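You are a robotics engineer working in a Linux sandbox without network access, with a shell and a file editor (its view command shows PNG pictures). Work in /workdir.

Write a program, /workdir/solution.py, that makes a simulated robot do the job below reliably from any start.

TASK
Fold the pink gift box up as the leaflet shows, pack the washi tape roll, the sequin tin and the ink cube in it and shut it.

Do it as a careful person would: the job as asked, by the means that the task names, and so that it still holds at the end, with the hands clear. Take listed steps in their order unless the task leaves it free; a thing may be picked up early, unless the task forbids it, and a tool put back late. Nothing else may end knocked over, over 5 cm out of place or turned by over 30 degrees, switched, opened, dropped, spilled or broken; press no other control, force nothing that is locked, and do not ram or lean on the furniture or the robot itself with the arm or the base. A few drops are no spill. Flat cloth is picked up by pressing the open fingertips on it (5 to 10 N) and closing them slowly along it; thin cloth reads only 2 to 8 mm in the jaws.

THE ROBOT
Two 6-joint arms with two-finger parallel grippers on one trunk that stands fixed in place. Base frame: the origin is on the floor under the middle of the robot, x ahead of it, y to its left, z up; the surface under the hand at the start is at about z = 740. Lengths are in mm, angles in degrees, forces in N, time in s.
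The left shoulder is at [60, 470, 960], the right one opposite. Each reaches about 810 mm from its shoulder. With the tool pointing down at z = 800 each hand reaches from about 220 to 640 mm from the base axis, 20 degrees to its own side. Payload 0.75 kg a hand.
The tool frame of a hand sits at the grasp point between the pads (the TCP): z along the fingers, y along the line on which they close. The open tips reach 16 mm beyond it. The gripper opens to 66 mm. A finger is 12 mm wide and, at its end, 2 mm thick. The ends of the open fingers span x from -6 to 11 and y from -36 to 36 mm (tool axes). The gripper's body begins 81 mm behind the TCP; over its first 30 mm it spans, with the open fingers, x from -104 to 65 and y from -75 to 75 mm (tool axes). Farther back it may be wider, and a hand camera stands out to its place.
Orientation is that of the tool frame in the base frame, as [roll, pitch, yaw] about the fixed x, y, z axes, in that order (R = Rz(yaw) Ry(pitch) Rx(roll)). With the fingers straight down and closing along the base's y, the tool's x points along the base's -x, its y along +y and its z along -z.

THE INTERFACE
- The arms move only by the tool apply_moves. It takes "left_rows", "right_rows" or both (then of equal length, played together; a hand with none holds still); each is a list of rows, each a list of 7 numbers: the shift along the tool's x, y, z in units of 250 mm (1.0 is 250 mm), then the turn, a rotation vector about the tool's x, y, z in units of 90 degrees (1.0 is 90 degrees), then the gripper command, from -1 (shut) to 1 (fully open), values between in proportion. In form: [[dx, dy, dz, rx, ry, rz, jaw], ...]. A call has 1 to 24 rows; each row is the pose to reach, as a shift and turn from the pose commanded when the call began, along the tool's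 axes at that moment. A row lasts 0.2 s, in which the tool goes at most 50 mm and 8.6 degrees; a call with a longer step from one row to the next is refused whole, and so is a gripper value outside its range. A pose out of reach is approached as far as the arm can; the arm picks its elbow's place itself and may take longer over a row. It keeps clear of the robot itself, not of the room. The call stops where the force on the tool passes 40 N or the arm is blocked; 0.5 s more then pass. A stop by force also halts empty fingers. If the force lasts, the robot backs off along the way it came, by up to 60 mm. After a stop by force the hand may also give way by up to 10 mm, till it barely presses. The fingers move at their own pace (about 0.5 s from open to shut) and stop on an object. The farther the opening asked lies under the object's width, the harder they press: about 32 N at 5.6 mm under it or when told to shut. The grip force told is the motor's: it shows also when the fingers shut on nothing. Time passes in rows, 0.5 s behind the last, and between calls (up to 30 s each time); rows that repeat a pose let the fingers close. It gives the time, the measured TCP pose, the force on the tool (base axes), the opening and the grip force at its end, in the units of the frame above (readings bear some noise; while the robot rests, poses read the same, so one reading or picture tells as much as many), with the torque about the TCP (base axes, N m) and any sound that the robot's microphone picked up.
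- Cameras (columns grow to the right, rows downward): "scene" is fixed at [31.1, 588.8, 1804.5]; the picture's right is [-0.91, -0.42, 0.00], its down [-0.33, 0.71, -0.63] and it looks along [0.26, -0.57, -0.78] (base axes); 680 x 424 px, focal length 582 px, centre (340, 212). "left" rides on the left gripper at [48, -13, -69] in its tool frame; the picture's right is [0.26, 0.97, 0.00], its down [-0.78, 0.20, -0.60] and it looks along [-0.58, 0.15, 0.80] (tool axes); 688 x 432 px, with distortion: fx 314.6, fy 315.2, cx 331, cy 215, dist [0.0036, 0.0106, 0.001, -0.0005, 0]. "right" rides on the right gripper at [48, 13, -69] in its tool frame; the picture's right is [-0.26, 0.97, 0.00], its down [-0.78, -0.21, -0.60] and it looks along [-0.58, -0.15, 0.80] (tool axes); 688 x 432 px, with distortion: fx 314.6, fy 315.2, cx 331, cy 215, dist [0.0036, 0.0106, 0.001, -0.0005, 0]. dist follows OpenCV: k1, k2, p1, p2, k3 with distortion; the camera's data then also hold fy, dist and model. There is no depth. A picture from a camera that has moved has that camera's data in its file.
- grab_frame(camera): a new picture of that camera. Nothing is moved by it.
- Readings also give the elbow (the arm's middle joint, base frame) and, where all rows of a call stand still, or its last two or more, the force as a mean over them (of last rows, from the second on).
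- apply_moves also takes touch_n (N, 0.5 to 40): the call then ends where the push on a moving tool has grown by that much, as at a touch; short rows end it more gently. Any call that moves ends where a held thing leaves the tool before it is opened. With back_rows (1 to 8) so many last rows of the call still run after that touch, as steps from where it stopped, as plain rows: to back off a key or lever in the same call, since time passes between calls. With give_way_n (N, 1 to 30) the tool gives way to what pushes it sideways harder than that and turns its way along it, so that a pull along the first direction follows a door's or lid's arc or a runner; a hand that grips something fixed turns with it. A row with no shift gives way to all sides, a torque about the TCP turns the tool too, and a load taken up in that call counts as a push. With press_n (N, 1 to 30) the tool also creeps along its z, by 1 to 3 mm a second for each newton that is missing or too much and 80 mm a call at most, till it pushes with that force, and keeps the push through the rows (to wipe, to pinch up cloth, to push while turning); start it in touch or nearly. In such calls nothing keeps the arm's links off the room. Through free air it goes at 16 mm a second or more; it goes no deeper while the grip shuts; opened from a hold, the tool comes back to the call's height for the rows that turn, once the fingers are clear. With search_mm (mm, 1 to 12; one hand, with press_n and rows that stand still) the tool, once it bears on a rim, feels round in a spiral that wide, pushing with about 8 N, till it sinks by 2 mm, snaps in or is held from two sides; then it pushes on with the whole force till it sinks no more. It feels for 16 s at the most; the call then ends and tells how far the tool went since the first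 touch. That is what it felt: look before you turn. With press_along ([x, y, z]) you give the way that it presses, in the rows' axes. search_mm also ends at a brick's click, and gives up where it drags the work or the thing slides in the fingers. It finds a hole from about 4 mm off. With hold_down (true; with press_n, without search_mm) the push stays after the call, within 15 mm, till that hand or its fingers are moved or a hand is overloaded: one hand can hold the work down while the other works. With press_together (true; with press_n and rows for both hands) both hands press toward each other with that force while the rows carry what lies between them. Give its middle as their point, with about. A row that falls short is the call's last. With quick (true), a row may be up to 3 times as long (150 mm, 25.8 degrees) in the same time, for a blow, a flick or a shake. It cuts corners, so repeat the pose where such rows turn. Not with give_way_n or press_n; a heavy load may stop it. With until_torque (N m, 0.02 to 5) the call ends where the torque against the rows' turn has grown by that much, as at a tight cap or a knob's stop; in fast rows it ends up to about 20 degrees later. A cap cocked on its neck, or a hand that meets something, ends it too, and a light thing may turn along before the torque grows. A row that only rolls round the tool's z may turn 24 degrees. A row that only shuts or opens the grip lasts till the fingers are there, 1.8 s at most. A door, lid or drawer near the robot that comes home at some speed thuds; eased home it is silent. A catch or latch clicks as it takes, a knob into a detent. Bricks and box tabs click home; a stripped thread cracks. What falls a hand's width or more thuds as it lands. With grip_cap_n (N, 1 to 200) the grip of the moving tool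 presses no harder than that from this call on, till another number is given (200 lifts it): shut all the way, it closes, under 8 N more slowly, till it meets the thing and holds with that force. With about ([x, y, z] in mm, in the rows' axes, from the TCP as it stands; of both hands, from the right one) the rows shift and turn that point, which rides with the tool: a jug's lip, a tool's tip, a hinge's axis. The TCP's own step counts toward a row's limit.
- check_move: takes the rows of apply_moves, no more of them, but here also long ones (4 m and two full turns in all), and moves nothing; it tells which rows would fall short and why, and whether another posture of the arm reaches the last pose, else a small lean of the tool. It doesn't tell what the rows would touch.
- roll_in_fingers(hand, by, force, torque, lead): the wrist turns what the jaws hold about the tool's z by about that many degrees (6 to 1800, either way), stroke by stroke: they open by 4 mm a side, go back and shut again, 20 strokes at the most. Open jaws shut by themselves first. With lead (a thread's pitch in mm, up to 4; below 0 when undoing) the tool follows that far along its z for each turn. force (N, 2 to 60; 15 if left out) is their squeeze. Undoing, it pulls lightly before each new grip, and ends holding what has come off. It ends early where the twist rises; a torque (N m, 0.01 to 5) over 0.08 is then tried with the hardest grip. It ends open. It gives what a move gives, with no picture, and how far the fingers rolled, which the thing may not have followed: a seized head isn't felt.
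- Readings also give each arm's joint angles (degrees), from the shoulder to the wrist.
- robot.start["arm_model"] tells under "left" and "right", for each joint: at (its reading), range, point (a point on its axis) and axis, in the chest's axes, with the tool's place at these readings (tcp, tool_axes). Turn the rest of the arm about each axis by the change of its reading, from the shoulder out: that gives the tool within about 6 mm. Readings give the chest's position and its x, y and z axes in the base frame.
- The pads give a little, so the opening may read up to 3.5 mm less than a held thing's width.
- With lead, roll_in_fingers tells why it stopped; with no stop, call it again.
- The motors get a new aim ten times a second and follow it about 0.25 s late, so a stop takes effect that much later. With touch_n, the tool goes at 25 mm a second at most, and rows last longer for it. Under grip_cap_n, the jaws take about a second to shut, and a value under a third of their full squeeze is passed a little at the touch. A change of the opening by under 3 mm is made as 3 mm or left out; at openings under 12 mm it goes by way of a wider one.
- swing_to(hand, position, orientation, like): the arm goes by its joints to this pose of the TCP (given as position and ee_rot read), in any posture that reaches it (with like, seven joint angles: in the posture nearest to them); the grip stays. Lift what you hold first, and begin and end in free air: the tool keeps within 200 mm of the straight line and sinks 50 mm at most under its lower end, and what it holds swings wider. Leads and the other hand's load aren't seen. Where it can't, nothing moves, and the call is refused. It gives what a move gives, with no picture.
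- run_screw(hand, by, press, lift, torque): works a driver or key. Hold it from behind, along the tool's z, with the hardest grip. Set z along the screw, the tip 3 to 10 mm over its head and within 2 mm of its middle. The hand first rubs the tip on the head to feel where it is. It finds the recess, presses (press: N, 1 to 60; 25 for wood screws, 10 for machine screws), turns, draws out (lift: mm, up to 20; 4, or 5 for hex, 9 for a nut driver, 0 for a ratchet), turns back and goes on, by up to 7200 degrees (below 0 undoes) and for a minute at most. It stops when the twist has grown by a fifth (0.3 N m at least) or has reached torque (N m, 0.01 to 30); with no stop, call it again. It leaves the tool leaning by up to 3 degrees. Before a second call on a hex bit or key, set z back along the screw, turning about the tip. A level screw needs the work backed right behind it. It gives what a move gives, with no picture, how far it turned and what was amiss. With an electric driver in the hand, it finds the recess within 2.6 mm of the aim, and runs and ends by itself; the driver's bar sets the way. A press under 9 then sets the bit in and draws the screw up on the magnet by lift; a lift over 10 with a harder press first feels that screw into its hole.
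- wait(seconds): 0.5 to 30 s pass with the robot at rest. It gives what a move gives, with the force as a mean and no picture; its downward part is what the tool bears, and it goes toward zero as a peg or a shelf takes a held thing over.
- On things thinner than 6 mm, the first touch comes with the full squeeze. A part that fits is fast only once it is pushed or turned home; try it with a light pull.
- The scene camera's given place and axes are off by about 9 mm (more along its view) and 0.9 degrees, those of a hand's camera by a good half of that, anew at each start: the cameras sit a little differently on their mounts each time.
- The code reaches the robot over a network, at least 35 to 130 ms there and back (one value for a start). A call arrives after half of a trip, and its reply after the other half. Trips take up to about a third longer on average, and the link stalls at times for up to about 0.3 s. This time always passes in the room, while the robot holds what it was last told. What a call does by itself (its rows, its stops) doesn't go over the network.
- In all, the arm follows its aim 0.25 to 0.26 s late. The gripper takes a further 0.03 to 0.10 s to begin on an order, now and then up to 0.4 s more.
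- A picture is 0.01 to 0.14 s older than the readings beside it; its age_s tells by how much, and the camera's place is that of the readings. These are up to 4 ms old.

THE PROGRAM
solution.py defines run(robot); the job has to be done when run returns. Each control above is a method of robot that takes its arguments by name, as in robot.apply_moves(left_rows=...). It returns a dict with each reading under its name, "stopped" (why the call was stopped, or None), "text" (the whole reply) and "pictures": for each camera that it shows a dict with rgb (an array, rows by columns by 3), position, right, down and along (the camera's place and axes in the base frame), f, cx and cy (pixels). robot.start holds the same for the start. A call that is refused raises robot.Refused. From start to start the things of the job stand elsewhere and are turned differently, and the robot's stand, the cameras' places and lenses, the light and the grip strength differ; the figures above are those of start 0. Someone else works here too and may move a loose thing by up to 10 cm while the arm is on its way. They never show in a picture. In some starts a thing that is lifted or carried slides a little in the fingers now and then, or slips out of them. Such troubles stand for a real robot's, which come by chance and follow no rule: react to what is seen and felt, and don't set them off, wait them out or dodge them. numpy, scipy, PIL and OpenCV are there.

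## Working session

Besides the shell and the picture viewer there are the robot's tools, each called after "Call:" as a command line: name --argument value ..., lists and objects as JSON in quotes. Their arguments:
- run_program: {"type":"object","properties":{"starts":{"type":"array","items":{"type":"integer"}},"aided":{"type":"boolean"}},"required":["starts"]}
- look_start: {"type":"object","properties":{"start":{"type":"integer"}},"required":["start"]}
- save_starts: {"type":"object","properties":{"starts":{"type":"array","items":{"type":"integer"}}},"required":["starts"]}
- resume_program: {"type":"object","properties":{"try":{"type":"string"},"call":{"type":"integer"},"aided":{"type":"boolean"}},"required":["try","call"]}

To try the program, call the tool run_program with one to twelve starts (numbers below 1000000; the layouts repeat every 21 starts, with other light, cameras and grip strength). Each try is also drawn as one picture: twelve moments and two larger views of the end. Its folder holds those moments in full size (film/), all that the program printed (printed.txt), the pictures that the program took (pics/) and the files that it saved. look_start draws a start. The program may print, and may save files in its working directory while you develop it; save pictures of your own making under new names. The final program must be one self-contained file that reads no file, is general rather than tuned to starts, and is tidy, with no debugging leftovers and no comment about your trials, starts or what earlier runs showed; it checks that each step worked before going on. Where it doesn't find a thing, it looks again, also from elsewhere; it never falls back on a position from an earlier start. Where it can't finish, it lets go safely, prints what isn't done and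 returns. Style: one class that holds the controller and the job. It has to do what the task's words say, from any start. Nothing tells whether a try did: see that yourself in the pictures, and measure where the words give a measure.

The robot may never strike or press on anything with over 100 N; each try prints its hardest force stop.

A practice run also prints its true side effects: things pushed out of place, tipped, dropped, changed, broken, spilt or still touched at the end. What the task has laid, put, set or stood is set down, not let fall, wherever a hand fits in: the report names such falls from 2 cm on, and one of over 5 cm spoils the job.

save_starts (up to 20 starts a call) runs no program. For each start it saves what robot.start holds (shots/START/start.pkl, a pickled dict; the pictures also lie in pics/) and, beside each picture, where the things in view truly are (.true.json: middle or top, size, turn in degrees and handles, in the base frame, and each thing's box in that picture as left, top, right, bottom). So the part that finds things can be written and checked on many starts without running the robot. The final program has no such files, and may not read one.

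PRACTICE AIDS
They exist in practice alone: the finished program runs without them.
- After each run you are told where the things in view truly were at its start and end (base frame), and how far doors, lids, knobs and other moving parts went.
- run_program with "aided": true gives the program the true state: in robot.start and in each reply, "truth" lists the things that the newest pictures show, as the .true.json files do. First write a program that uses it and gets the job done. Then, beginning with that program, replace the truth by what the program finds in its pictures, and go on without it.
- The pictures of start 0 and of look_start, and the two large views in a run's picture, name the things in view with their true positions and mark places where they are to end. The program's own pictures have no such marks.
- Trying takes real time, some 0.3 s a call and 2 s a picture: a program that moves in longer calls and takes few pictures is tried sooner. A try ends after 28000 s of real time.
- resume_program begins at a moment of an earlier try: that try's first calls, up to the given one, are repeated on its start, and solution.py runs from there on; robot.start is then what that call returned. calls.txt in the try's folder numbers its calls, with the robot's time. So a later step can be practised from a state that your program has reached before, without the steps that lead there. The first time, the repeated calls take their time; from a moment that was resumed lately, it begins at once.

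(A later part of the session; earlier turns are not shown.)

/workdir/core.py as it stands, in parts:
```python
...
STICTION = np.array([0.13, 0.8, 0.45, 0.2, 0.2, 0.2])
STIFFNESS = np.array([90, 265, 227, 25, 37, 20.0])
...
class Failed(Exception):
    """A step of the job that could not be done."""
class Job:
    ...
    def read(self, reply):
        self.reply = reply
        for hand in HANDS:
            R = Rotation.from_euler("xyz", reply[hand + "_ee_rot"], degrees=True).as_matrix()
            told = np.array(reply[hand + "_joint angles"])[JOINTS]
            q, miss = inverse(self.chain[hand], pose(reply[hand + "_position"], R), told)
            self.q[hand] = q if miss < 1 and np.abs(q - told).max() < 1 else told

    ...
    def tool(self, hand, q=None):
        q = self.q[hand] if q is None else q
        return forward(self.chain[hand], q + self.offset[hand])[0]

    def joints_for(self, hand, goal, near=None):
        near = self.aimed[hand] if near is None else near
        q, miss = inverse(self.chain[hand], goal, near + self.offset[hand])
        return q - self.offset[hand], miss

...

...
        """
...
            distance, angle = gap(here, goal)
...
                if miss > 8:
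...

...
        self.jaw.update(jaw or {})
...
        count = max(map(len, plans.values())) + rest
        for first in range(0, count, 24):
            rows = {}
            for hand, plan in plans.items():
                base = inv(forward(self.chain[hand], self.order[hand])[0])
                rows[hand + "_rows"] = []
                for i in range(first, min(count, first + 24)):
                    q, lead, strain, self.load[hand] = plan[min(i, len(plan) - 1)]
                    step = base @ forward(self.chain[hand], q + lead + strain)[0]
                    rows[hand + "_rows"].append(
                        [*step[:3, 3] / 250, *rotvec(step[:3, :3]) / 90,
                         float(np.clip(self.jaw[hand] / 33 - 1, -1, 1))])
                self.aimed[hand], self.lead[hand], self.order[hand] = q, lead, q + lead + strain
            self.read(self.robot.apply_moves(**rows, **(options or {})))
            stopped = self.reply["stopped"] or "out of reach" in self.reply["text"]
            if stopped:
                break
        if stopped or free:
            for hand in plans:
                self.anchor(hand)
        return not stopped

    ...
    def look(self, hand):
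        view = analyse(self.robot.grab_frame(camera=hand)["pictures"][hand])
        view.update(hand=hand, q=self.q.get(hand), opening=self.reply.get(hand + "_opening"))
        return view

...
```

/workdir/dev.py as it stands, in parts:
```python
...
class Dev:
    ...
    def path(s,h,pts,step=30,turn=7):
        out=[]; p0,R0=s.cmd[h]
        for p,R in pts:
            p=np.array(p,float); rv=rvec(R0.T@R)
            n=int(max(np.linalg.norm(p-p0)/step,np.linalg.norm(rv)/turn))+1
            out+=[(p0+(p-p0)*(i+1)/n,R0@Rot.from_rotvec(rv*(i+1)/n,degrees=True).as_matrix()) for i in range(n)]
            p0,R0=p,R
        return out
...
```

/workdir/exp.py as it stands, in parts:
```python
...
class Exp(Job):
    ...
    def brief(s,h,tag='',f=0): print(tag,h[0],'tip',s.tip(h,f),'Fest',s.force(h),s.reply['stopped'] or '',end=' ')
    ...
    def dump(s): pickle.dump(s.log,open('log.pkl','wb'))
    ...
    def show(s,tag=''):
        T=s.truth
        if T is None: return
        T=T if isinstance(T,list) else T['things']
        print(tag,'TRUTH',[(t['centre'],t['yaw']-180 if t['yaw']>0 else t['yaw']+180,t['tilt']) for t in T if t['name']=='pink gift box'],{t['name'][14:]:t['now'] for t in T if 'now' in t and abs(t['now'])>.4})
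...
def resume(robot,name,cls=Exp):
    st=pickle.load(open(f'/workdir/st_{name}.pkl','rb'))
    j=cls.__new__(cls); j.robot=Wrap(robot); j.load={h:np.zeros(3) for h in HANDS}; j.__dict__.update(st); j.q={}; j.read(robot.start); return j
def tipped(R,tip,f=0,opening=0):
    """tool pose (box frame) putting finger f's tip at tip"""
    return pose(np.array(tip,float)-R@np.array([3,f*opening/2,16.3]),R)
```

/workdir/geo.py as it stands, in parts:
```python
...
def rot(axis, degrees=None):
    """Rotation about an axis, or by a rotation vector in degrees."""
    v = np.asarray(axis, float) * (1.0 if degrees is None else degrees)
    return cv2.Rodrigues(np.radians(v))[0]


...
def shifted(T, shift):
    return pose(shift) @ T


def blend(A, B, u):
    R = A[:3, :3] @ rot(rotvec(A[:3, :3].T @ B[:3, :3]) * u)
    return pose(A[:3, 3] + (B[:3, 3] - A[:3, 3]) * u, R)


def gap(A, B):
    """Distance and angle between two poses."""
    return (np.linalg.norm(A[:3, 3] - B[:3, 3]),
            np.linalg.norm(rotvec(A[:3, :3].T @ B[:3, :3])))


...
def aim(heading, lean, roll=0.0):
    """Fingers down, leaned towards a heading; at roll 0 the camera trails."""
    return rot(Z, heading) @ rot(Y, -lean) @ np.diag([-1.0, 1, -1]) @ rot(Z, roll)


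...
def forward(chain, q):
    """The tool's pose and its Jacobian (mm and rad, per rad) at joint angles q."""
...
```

```bash
cd /workdir
python3 - <<'E'
s=open('core.py').read()
a=s.index('    def line(self'); b=s.index('        count = max(')
s=s[:a]+'''    def plan(self, hand, path, speed):
        """Joint angles a row apart along a path, with the leads for friction and push.

        A path holds tool poses, or pairs of a pose and the force to exert there.
        """
        q, lead, load = self.aimed[hand], self.lead[hand], self.load[hand]
        here, steps = self.tool(hand, q), []
        for goal in path:
            goal, force = goal if isinstance(goal, tuple) else (goal, np.zeros(3))
            distance, angle = gap(here, goal)
            count = int(max(distance / (0.2 * speed), angle / min(5.5, 0.08 * speed),
                            np.linalg.norm(force - load) / 4)) + 1
            for u in np.arange(1, count + 1) / count:
                following, miss = self.joints_for(hand, blend(here, goal, u), q)
                if miss > 8:
                    raise Failed(f"the {hand} hand cannot reach {goal[:3, 3].round()}")
                lead = np.clip(lead + 12 * (following - q), -STICTION, STICTION)
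                q, now = following, load + (force - load) * u
                torque = now @ forward(self.chain[hand], q)[1][:3] / 1000
                steps.append((q, lead, np.degrees(torque / STIFFNESS), now))
            here, load = goal, force
        return steps

    def move(self, speed=140, jaw=None, free=True, rest=1, options=None, **paths):
        """Take one or both hands along their paths; true unless something stopped them."""
        self.jaw.update(jaw or {})
        plans = {hand: self.plan(hand, path, speed) for hand, path in paths.items()}
'''+s[b:]
s=s.replace("q, lead, strain = plan[min","q, lead, strain, self.load[hand] = plan[min")
open('core.py','w').write(s)
E
cat > solution.py <<'E'
import sys; sys.path.insert(0,'/workdir')
from exp import *
def run(robot):
    j=resume(robot,'cal')
    B=j.box; b=B[:3,:3]
    R=aim(100,42)
    H=B@tipped(R,(10,-10,6.5))
    hold=lambda h:(H,b@(-h,0,-18))
    j.move(right=[shifted(H,55*Z),shifted(H,10*Z)],jaw={'right':0})
    j.move(right=[hold(0)],free=False,speed=40)
    R=rot(Y,-15)@aim(-90,35); 
    f=1 if R[0,1]<0 else -1
    P=lambda x,z,y=5:B@tipped(R,(x,y,z),f,66)
    j.move(left=[P(-137,90,60),P(-137,20)],jaw={'left':66})
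    j.move(left=[(P(-135,3.8),-Z)],free=False,speed=40)
    def A(a,N=13):
        c,s=np.cos(np.radians(a)),np.sin(np.radians(a)); T=min(a/5,4)
        return P(-81.5-45*c,3.8+45*s),b@(N*c+T*s,0,T*c-N*s)
    j.move(left=[A(0)],right=[hold(8)],free=False,speed=40)
    for L in ((8,16,24),(32,40)):
        j.move(left=[A(a) for a in L],free=False,speed=40); j.brief('left',L,f); j.look('left'); j.show()
    j.move(left=[A(40,0),P(-135,30)],right=[hold(0)],speed=60); j.look('left'); j.show('released')
    j.move(left=[P(-137,6)],speed=60)
    for x,z in ((-115,8),(-100,22),(-83,30),(-74,33),(-66,32),(-58,28),(-52,22)):
        j.move(left=[(P(x,z),b@(4,0,0))],right=[hold(2)],free=False,speed=40); j.brief('left',x,f)
        j.look('left'); j.show()
        if x<-90: continue
        j.move(left=[P(x-10,z+3),P(-118,18)] if x>-70 else [P(-118,18)],speed=60)
        j.look('left'); j.show('released')
    j.robot.wait(seconds=30); j.look('left'); j.show('30 s'); j.look('scene')
    j.dump()
E
```

```text
(no output)
```

Call:
resume_program --try "006_start3" --call 25 --aided true

```text
start 3: the program crashed; ended at 77 s after 15 calls; force stops 1, the hardest at 55 N; side effects: none; picture: runs/012_start3/film.png
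truly, at the start (base frame, mm): pink gift box middle [416.0, 35.0, 741.0], turned 179.0 degrees; washi tape roll middle [380.0, -333.0, 750.0], turned -89.0 degrees; pink gift box inside top [416.0, 33.0, 743.0], turned 179.0 degrees; sequin tin middle [453.0, -317.0, 750.0], turned -84.0 degrees; ink cube middle [537.0, -336.0, 750.0], turned -82.0 degrees; pink gift box right side middle [312.0, 37.0, 741.0], turned to 0.0 degrees (shut 90.0, open 0.0); price board middle [409.0, -487.0, 777.0], turned -90.0 degrees; ball nut middle [329.0, -455.0, 752.0], turned -90.0 degrees; pink gift box right front ear middle [314.0, 134.0, 741.0], turned to -0.0 degrees (shut 90.0, open 0.0); pink gift box lid flap middle [411.0, -233.0, 741.0], turned to 0.0 degrees (shut 90.0, open 0.0); pink gift box front wall middle [418.0, 129.0, 741.0], turned to -0.0 degrees (shut 90.0, open 0.0); pink gift box right back ear middle [310.0, -57.0, 741.0], turned to 0.0 degrees (shut 90.0, open 0.0); header sign middle [489.0, -487.0, 779.0], turned -90.0 degrees; pink gift box wall top middle [419.0, 155.0, 741.0], turned to -0.0 degrees (shut 90.0, open 0.0); pink gift box back wall middle [414.0, -59.0, 741.0], turned to -0.0 degrees (shut 90.0, open 0.0); stand post middle [574.0, -452.0, 835.0], turned -90.0 degrees
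truly, at the end (base frame, mm): pink gift box middle [417.0, 34.0, 741.0], turned 178.0 degrees; washi tape roll middle [380.0, -333.0, 750.0], turned -89.0 degrees; pink gift box inside top [417.0, 32.0, 743.0], turned 178.0 degrees; sequin tin middle [453.0, -317.0, 750.0], turned -84.0 degrees; ink cube middle [537.0, -336.0, 750.0], turned -82.0 degrees; pink gift box right side middle [313.0, 37.0, 744.0], turned to 6.9 degrees (shut 90.0, open 0.0); pink gift box back wall middle [414.0, -61.0, 742.0], turned to 0.1 degrees (shut 90.0, open 0.0); pink gift box right front ear middle [316.0, 133.0, 744.0], turned to -0.0 degrees (shut 90.0, open 0.0); pink gift box left side middle [521.0, 30.0, 742.0], turned to 0.2 degrees (shut 90.0, open 0.0); pink gift box right back ear middle [311.0, -57.0, 744.0], turned to 0.1 degrees (shut 90.0, open 0.0); pink gift box front wall middle [420.0, 128.0, 742.0], turned to 0.2 degrees (shut 90.0, open 0.0); pink gift box left back ear middle [518.0, -63.0, 742.0], turned to 0.3 degrees (shut 90.0, open 0.0); pink gift box left front ear middle [524.0, 127.0, 742.0], turned to -0.0 degrees (shut 90.0, open 0.0); pink gift box lid middle [412.0, -150.0, 742.0], turned to -0.1 degrees (shut 90.0, open 0.0); pink gift box inner wall middle [421.0, 179.0, 742.0], turned to -0.0 degrees (shut 90.0, open 0.0); pink gift box left lid wing middle [506.0, -155.0, 742.0], turned to 0.0 degrees (shut 90.0, open 0.0)
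truly, parts that move: pink gift box right side turns from 90 (shut) to 0 (open) degrees: 0 at the start, 0 to 15.7 on the way, 6.9 at the end; pink gift box right front ear turns from 90 (shut) to 0 (open) degrees: -0 at the start, -0 to -0 on the way, -0 at the end; pink gift box lid flap turns from 90 (shut) to 0 (open) degrees: 0 at the start, 0 to 0 on the way, 0 at the end; pink gift box front wall turns from 90 (shut) to 0 (open) degrees: -0 at the start, -0 to 0.2 on the way, 0.2 at the end; pink gift box right back ear turns from 90 (shut) to 0 (open) degrees: 0 at the start, 0 to 0.1 on the way, 0.1 at the end; pink gift box wall top turns from 90 (shut) to 0 (open) degrees: -0 at the start, -0 to -0 on the way, -0 at the end; pink gift box back wall turns from 90 (shut) to 0 (open) degrees: -0 at the start, -0 to 0.1 on the way, 0.1 at the end; pink gift box right lid wing turns from 90 (shut) to 0 (open) degrees: 0 at the start, 0 to 0 on the way, 0 at the end
(8, 16, 24) l tip [-124.6    5.7   15.7] Fest [16.2  2.   3.4]   TRUTH [([417.0, 34.0, 741.0], -2.0, 0)] {'right side': 15.7}
(32, 40) l tip [-76.1  26.6  32. ] Fest [ 2.5 -5.5 -3.3]   TRUTH [([416.0, 33.0, 741.0], -2.0, 0)] {'right side': 6.4}
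released TRUTH [([416.0, 33.0, 741.0], -2.0, 0)] {'right side': 6.4}
-115 l tip [-134.2    3.6    5.4] Fest [ 0.6 -0.9 -1. ] stopped in row 2 (right hand): the force on the tool passed its limit at 55 N (the readings are from after the stop); the commanded pose is now the measured one  TRUTH [([417.0, 34.0, 741.0], -2.0, 0)] {'right side': 6.9}
Traceback (most recent call last):
  File "solution.py", line 25, in run
    j.move(left=[(P(x,z),b@(4,0,0))],right=[hold(2)],free=False,speed=40); j.brief('left',x,f)
    ~~~~~~^^^^^^^^^^^^^^^^^^^^^^^^^^^^^^^^^^^^^^^^^^^^^^^^^^^^^^^^^^^^^^^
  File "/workdir/core.py", line 91, in move
    self.read(self.robot.apply_moves(**rows, **(options or {})))
              ~~~~~~~~~~~~~~~~~~~~~~^^^^^^^^^^^^^^^^^^^^^^^^^^^
  File "/workdir/exp.py", line 36, in g
    s.n+=1; o=f(**a)
              ~^^^^^
Refused: row 1 steps farther than a row can; nothing moved
```

```bash
cd /workdir && ls -la && cat geo.py
```

```text
total 84608
drwxr-xr-x  8 agent agent     4096 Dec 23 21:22 .
drwxr-xr-x 22 root  root      4096 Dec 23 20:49 ..
-rw-r--r--  1 agent agent  5420736 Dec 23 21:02 V.pkl
drwxr-xr-x  2 agent agent     4096 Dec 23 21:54 __pycache__
-rw-r--r--  1 agent agent 81082935 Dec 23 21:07 an1.pkl
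-rw-r--r--  1 agent agent      965 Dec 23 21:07 an1.py
-rw-r--r--  1 agent agent     1792 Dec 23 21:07 an2.py
-rw-r--r--  1 agent agent      430 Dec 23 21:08 an3.py
-rw-r--r--  1 agent agent     2877 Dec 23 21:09 an4.py
-rw-r--r--  1 agent agent      978 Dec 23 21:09 an5.py
-rw-r--r--  1 agent agent     9978 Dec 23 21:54 core.py
-rw-r--r--  1 agent agent     3096 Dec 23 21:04 dev.py
-rw-r--r--  1 agent agent     3036 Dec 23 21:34 exp.py
-rw-r--r--  1 agent agent    14969 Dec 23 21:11 geo.py
-rw-r--r--  1 agent agent     1716 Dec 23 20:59 kin.py
drwxr-xr-x  2 agent agent     4096 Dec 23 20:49 pics
-rw-r--r--  1 agent agent      783 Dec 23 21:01 rect.py
drwxr-xr-x 15 agent agent     4096 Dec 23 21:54 runs
-rw-r--r--  1 agent agent      775 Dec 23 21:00 sheet.py
drwxr-xr-x 22 agent agent     4096 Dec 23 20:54 shots
-rw-r--r--  1 agent agent     1490 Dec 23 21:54 solution.py
-rw-r--r--  1 agent agent     3139 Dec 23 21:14 st_cal.pkl
drwxr-xr-x  3 agent agent     4096 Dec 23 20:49 start0
-rw-r--r--  1 agent agent      702 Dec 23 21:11 t1.py
-rw-r--r--  1 agent agent      624 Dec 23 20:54 tab.py
-rw-r--r--  1 agent agent     1070 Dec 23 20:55 tab2.py
-rw-r--r--  1 agent agent     3408 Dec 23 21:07 tmpl.py
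drwxr-xr-x  2 agent agent     4096 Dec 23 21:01 v
import cv2
import numpy as np
from scipy.ndimage import map_coordinates
from scipy.optimize import least_squares
from scipy.spatial.transform import Rotation

HANDS = ("left", "right")
X, Y, Z = np.eye(3)
TABLE_Z = 740.0

# ---------------------------------------------------------------- poses


def unit(v):
    v = np.asarray(v, float)
    return v / np.maximum(np.linalg.norm(v, axis=-1, keepdims=True), 1e-9)


def rot(axis, degrees=None):
    """Rotation about an axis, or by a rotation vector in degrees."""
    v = np.asarray(axis, float) * (1.0 if degrees is None else degrees)
    return cv2.Rodrigues(np.radians(v))[0]


def rotvec(R):
    return Rotation.from_matrix(R).as_rotvec(degrees=True)


def pose(p=(0, 0, 0), R=np.eye(3)):
    T = np.eye(4)
    T[:3, :3], T[:3, 3] = R, p
    return T


def inv(T):
    return pose(-T[:3, :3].T @ T[:3, 3], T[:3, :3].T)


def apply(T, points):
    return np.asarray(points, float) @ T[:3, :3].T + T[:3, 3]


def turn_about(point, axis, degrees):
    R = rot(axis, degrees)
    return pose(point - R @ point, R)


def shifted(T, shift):
    return pose(shift) @ T


def blend(A, B, u):
    R = A[:3, :3] @ rot(rotvec(A[:3, :3].T @ B[:3, :3]) * u)
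    return pose(A[:3, 3] + (B[:3, 3] - A[:3, 3]) * u, R)


def gap(A, B):
    """Distance and angle between two poses."""
    return (np.linalg.norm(A[:3, 3] - B[:3, 3]),
            np.linalg.norm(rotvec(A[:3, :3].T @ B[:3, :3])))


def on_table(x, y, yaw):
    return pose((x, y, TABLE_Z), rot(Z, yaw))


def aim(heading, lean, roll=0.0):
    """Fingers down, leaned towards a heading; at roll 0 the camera trails."""
    return rot(Z, heading) @ rot(Y, -lean) @ np.diag([-1.0, 1, -1]) @ rot(Z, roll)


# ---------------------------------------------------------------- arms

JOINTS = [0, 1, 3, 4, 5, 6]


def arm_chain(start, hand):
    model = start["arm_model"][hand]
    chest = pose(start["chest position"], np.array(start["chest axes"]).T)
    tool = Rotation.from_matrix(np.array(model["tool_axes"]).T).as_matrix()
    limits = np.array(model["range"])[JOINTS] + [3, -3]
    limits[2, 0] = 19.0
    return dict(at=np.array(model["at"])[JOINTS], limits=limits,
                points=apply(chest, np.array(model["point"])[JOINTS]),
                axes=unit(np.array(model["axis"])[JOINTS] @ chest[:3, :3].T),
                tool=chest @ pose(model["tcp"], tool))


def forward(chain, q):
    """The tool's pose and its Jacobian (mm and rad, per rad) at joint angles q."""
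    T, points, axes = np.eye(4), [], []
    for point, axis, angle in zip(chain["points"], chain["axes"], q - chain["at"]):
        points.append(apply(T, point))
        axes.append(T[:3, :3] @ axis)
        T = T @ turn_about(point, axis, angle)
    T = T @ chain["tool"]
    return T, np.vstack([np.cross(axes, T[:3, 3] - points).T, np.transpose(axes)])


def inverse(chain, goal, q):
    """Joint angles near q for a tool pose, and by how much they miss it."""
    weight = np.array([1, 1, 1, 200, 200, 200.0])
    for _ in range(60):
        T, J = forward(chain, q)
        error = np.r_[goal[:3, 3] - T[:3, 3],
                      np.radians(rotvec(goal[:3, :3] @ T[:3, :3].T))] * weight
        if np.linalg.norm(error) < 0.02:
            break
        J = J * weight[:, None]
        step = np.degrees(np.linalg.solve(J.T @ J + 9 * np.eye(6), J.T @ error))
        q = np.clip(q + step * min(1, 15 / np.abs(step).max()), *chain["limits"].T)
    return q, np.linalg.norm(error)


# ---------------------------------------------------------------- the box
# Box frame: origin on the table under the middle of the floor, y towards the
# front wall, x towards the far side wall.

CARD = 3.0


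def both_halves(half):
    return half + [(-x, y) for x, y in half[::-1]]


def box_panels():
    """name: (parent, point on the crease, crease axis, flat outline)."""
    panels = {
        "floor": (None, None, None, both_halves([(81.5, -71.5), (81.5, 71.5)])),
        "front": ("floor", (0, 71.5), X, both_halves([(81.5, 71.5), (81.5, 116.8)])),
        "rim": ("front", (0, 116.8), X, both_halves([(79, 116.8), (79, 123.3)])),
        "inner": ("rim", (0, 123.3), X, both_halves(
            [(79, 123.3), (76.7, 166.3), (64, 166.3), (62, 168.8), (28, 168.8), (26, 166.3)])),
        "back": ("floor", (0, -71.5), -X, both_halves([(81.5, -116.6), (81.5, -71.5)])),
        "lid": ("back", (0, -116.6), -X, both_halves([(77.8, -249.8), (77.8, -116.6)])),
        "flap": ("lid", (0, -249.8), -X, both_halves([(60, -285), (72, -249.8)])),
    }
    for side, s in (("far", 1), ("near", -1)):
        for name, parent, point, axis, outline in (
            ("side", "floor", (81.5, 0), -s * Y,
             [(81.5, -68.2), (126.6, -68.2), (126.6, 68.2), (81.5, 68.2)]),
            ("front ear", side + " side", (0, 68.2), X,
             [(84.5, 68.2), (124.6, 68.2), (124.6, 106.8), (115.6, 126.8), (84.5, 126.8)]),
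            ("back ear", side + " side", (0, -68.2), -X,
             [(84.5, -120), (114.5, -120), (124.6, -101), (124.6, -68.2), (84.5, -68.2)]),
            ("wing", "lid", (77.1, 0), -s * Y,
             [(77.1, -241), (114, -227), (114, -163), (108, -148), (99, -135), (87, -125),
              (77.1, -122)]),
        ):
            panels[side + " " + name] = (parent, (s * point[0], point[1]), axis,
                                         [(s * x, y) for x, y in outline][::s])
    return panels


PANELS = box_panels()
FLAT = dict.fromkeys(list(PANELS)[1:], 0.0)


def panel_poses(angles):
    """For each panel, the map from the flat blank into the folded box frame."""
    poses = {"floor": np.eye(4)}
    for name, (parent, point, axis, _) in PANELS.items():
        if parent:
            poses[name] = poses[parent] @ turn_about(np.r_[point, CARD / 2], axis, angles[name])
    return poses


def within(outline, points, margin=0.0):
    """Which 2-d points lie in an anticlockwise convex outline, grown by a margin."""
    a = np.asarray(outline, float)
    d = unit(np.roll(a, -1, 0) - a)
    out = np.c_[d[:, 1], -d[:, 0]]
    return (points @ out.T - (a * out).sum(1) <= margin).all(-1)


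HULLS = {name: cv2.convexHull(np.float32(p[3]))[:, 0].astype(float) for name, p in PANELS.items()}


def outline_samples(step=3.0):
    """Per panel: points on its rim, the rim's direction, and which lie on a crease."""
    samples = {}
    for name, (_, _, _, outline) in PANELS.items():
        kin = [n for n, p in PANELS.items() if p[0] == name or n == PANELS[name][0]]
        points, along = [], []
        for a, b in zip(np.array(outline, float), np.roll(outline, -1, 0)):
            length = np.linalg.norm(b - a)
            for u in np.arange(2.5, length - 2, step):
                points.append(a + (b - a) * u / length)
                along.append((b - a) / length)
        points, along = np.array(points), np.array(along)
        beyond = points + np.c_[along[:, 1], -along[:, 0]]
        crease = np.any([within(HULLS[n], beyond) for n in kin], 0)
        samples[name] = (np.c_[points, np.full(len(points), CARD / 2)],
                         np.c_[along, np.zeros(len(points))], crease)
    return samples


RIMS = outline_samples()


def first_hit(poses, eye, targets, skip=None):
    """Where the rays from an eye first meet card; 1 is at the target, inf nowhere."""
    nearest = np.full(len(targets), np.inf)
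    for name, T in poses.items():
        if name == skip:
            continue
        back = inv(T)
        origin = apply(back, eye)
        rays = apply(back, targets) - origin
        rise = np.where(np.abs(rays[:, 2]) < 1e-6, 1e-6, rays[:, 2])
        for height in (0.0, CARD):
            u = (height - origin[2]) / rise
            hit = (u > 0) & within(HULLS[name], origin[:2] + u[:, None] * rays[:, :2])
            nearest = np.where(hit, np.minimum(nearest, u), nearest)
    return nearest


# ---------------------------------------------------------------- pictures

MOUNT = {
    "left": pose((47.7, -12.5, -70.2), np.transpose(
        [(.2556, .9668, .0005), (-.7757, .2056, -.5967), (-.5770, .1521, .8025)])),
    "right": pose((47.7, 12.7, -69.0), np.transpose(
        [(-.2571, .9664, 0), (-.7757, -.2063, -.5964), (-.5764, -.1533, .8027)])),
}


def project(lens, local):
    depth = np.maximum(local[..., 2], 1e-3)
    x, y = np.clip(local[..., 0] / depth, -4, 4), np.clip(local[..., 1] / depth, -4, 4)
    k1, k2, p1, p2, _ = lens.get("dist", np.zeros(5))
    r = x * x + y * y
    grow = 1 + k1 * r + k2 * r * r
    u = x * grow + 2 * p1 * x * y + p2 * (r + 2 * x * x)
    v = y * grow + 2 * p2 * x * y + p1 * (r + 2 * y * y)
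    return np.stack([lens["f"] * u + lens["cx"], lens.get("fy", lens["f"]) * v + lens["cy"]], -1)


def sample(image, pixels):
    return map_coordinates(image, [pixels[..., 1], pixels[..., 0]], order=1, cval=np.nan)


def analyse(picture):
    """A picture with its brightness (1 is the table) and its pinkness (1 is the card)."""
    rgb = cv2.GaussianBlur(picture["rgb"].astype(np.float32), (0, 0), 0.7)
    logs = np.log(rgb + 12)
    level = rgb.mean(2)
    magenta = logs[..., 0] + logs[..., 2] - 2 * logs[..., 1]
    white = np.percentile(level, 92)
    light = rgb.max(2) / white
    view = dict(picture, light=light, grey=logs.mean(2), logs=logs)
    view["pink"] = (magenta - min(np.percentile(magenta[light > 0.6], 15), 0.05)) / 0.4
    return view


def step_edges(image, pixels, normals, reach):
    """Along each normal: where the image falls most steeply, and by how much."""
    s = np.arange(-reach - 1.5, reach + 1.6, 0.5)
    profile = sample(image, pixels[:, None] + normals[:, None] * s[None, :, None])
    fall = np.nan_to_num(profile[:, :-6] - profile[:, 6:])
    near = 1 - 0.25 * (s[3:-3] / reach) ** 2
    k = np.clip((fall * near).argmax(1), 1, fall.shape[1] - 2)
    a, b, c = (fall[np.arange(len(k)), k + i] for i in (-1, 0, 1))
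    offset = s[k + 3] + 0.25 * np.clip((a - c) / np.minimum(a - 2 * b + c, -1e-9), -2, 2)
    return pixels + normals * offset[:, None], b


def image_normals(lens, local, along, outward):
    pixels = project(lens, local)
    tangent = unit(project(lens, local + 0.2 * along) - pixels)
    normals = np.c_[tangent[:, 1], -tangent[:, 0]]
    side = ((project(lens, local + 0.2 * outward) - pixels) * normals).sum(1)
    return pixels, normals * np.where(side < 0, -1, 1)[:, None]


def card_edges(view, camera, angles, reach, names=PANELS):
    """Match the card's outline, seen from a camera pose in the box frame.

    Gives (panel, flat points, pixels, normals) for each panel with matches.
    """
    poses, to_camera, matches = panel_poses(angles), inv(camera), []
    for name in names:
        points, along, crease = RIMS[name]
        eye = apply(inv(poses[name]), camera[:3, 3])
        out = np.cross(along, Z)
        rays = points - eye
        side = unit(np.cross(along, rays))
        side *= np.where((side * out).sum(1) < 0, -1, 1)[:, None]
        points = points + np.where(crease[:, None], side, Z * np.sign(side[:, 2:])) * CARD / 2
        placed = apply(poses[name], points)
        spread = (reach + 2) * np.linalg.norm(rays, axis=1, keepdims=True) / view["f"]
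        clear = np.ones(len(points), bool)
        for away in (0.8, spread):
            clear &= np.isinf(first_hit(poses, camera[:3, 3], apply(poses[name], points + side * away)))
        T = to_camera @ poses[name]
        local = apply(to_camera, placed)
        clear &= local[:, 2] > 25
        if not clear.any():
            continue
        pixels, normals = image_normals(view, local[clear], along[clear] @ T[:3, :3].T,
                                        side[clear] @ T[:3, :3].T)
        found, fall = step_edges(view["pink"], pixels, normals, reach)
        inner, outer = found - 3 * normals, found + 3 * normals
        good = ((fall > 0.25) & (sample(view["pink"], inner) > 0.5)
                & (sample(view["pink"], outer) < 0.5)
                & (sample(view["light"], inner) > 0.4) & (sample(view["light"], outer) > 0.4))
        if good.any():
            matches.append((name, points[clear][good], found[good], normals[good]))
    return matches


def edge_errors(view, camera, poses, matches):
    to_camera = inv(camera)
    errors = [((project(view, apply(to_camera @ poses[name], points)) - found) * normals).sum(1)
              for name, points, found, normals in matches]
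    return np.concatenate(errors + [[]])


def softened(errors, scale):
    """Errors reshaped so that least squares on them ignores outliers."""
    return np.sign(errors) * np.sqrt(np.log1p((errors / scale) ** 2))


def finger_outline(opening):
    """Points, directions and outward normals of the fingers' outline near the tips."""
    points, along, outward = [], [], []
    for s in (-1, 1):
        y = s * (opening / 2 + 0.3)
        for u in np.arange(2.0, 24, 2):
            points += [(-2 - 0.19 * u, y, 16.3 - u), (8.1 + 0.21 * u, y + s * (1.3 + 0.43 * u), 16.3 - u)]
            along += [(-0.19, 0, -1), (0.21, s * 0.43, -1)]
            outward += [-X, X]
        for x in np.linspace(0, 6, 8):
            points.append((x, y, 16.3))
            along.append(X)
            outward.append(Z)
    return np.array(points), np.array(along), np.array(outward)


def nudged(T, change):
    """A pose shifted and turned in place by a 6-vector (mm, degrees)."""
    return pose(T[:3, 3] + change[:3], rot(change[3:6]) @ T[:3, :3])


def table_view(view, camera, layer, height, cell, corner=(150, -480), size=(600, 880)):
    """A layer of a picture mapped onto a level grid (rows x, columns y); NaN if unseen."""
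    x, y = (c + np.arange(0, n, cell) for c, n in zip(corner, size))
    grid = np.stack(np.broadcast_arrays(x[:, None], y[None], TABLE_Z + height), -1)
    local = apply(inv(camera), grid)
    return np.where(local[..., 2] > 25, sample(layer, project(view, local)), np.nan), x, y


def find_blank(views):
    """Rough place (x, y, yaw) of the flat blank in (view, camera) pairs, and the match."""
    cell, votes = 4.0, 0.0
    for view, camera in views:
        layer = np.where(view["light"] > 0.4, np.where(view["pink"] > 0.5, 1.0, -1.0), 0.0)
        grid, xs, ys = table_view(view, camera, layer, CARD, cell)
        votes = votes + np.nan_to_num(grid)
    votes = np.float32(np.clip(votes, -1, 1))
    half, best = 85, (-np.inf, None)
    for yaw in np.arange(-60, 60.1, 1.5):
        shape = np.zeros((2 * half + 1, 2 * half + 1), np.float32)
        for hull in HULLS.values():
            corners = (hull @ rot(Z, yaw)[:2, :2].T)[:, ::-1] / cell + half
            cv2.fillConvexPoly(shape, np.int32(corners * 16), 1.0, shift=4)
        kernel = 2 * shape - cv2.dilate(shape, np.ones((13, 13)))
        score = cv2.filter2D(votes, -1, kernel, borderType=cv2.BORDER_CONSTANT) / np.abs(kernel).sum()
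        i, j = np.unravel_index(score.argmax(), score.shape)
        if score[i, j] > best[0]:
            best = (score[i, j], np.array([xs[i], ys[j], yaw]))
    return best[1], best[0]
```

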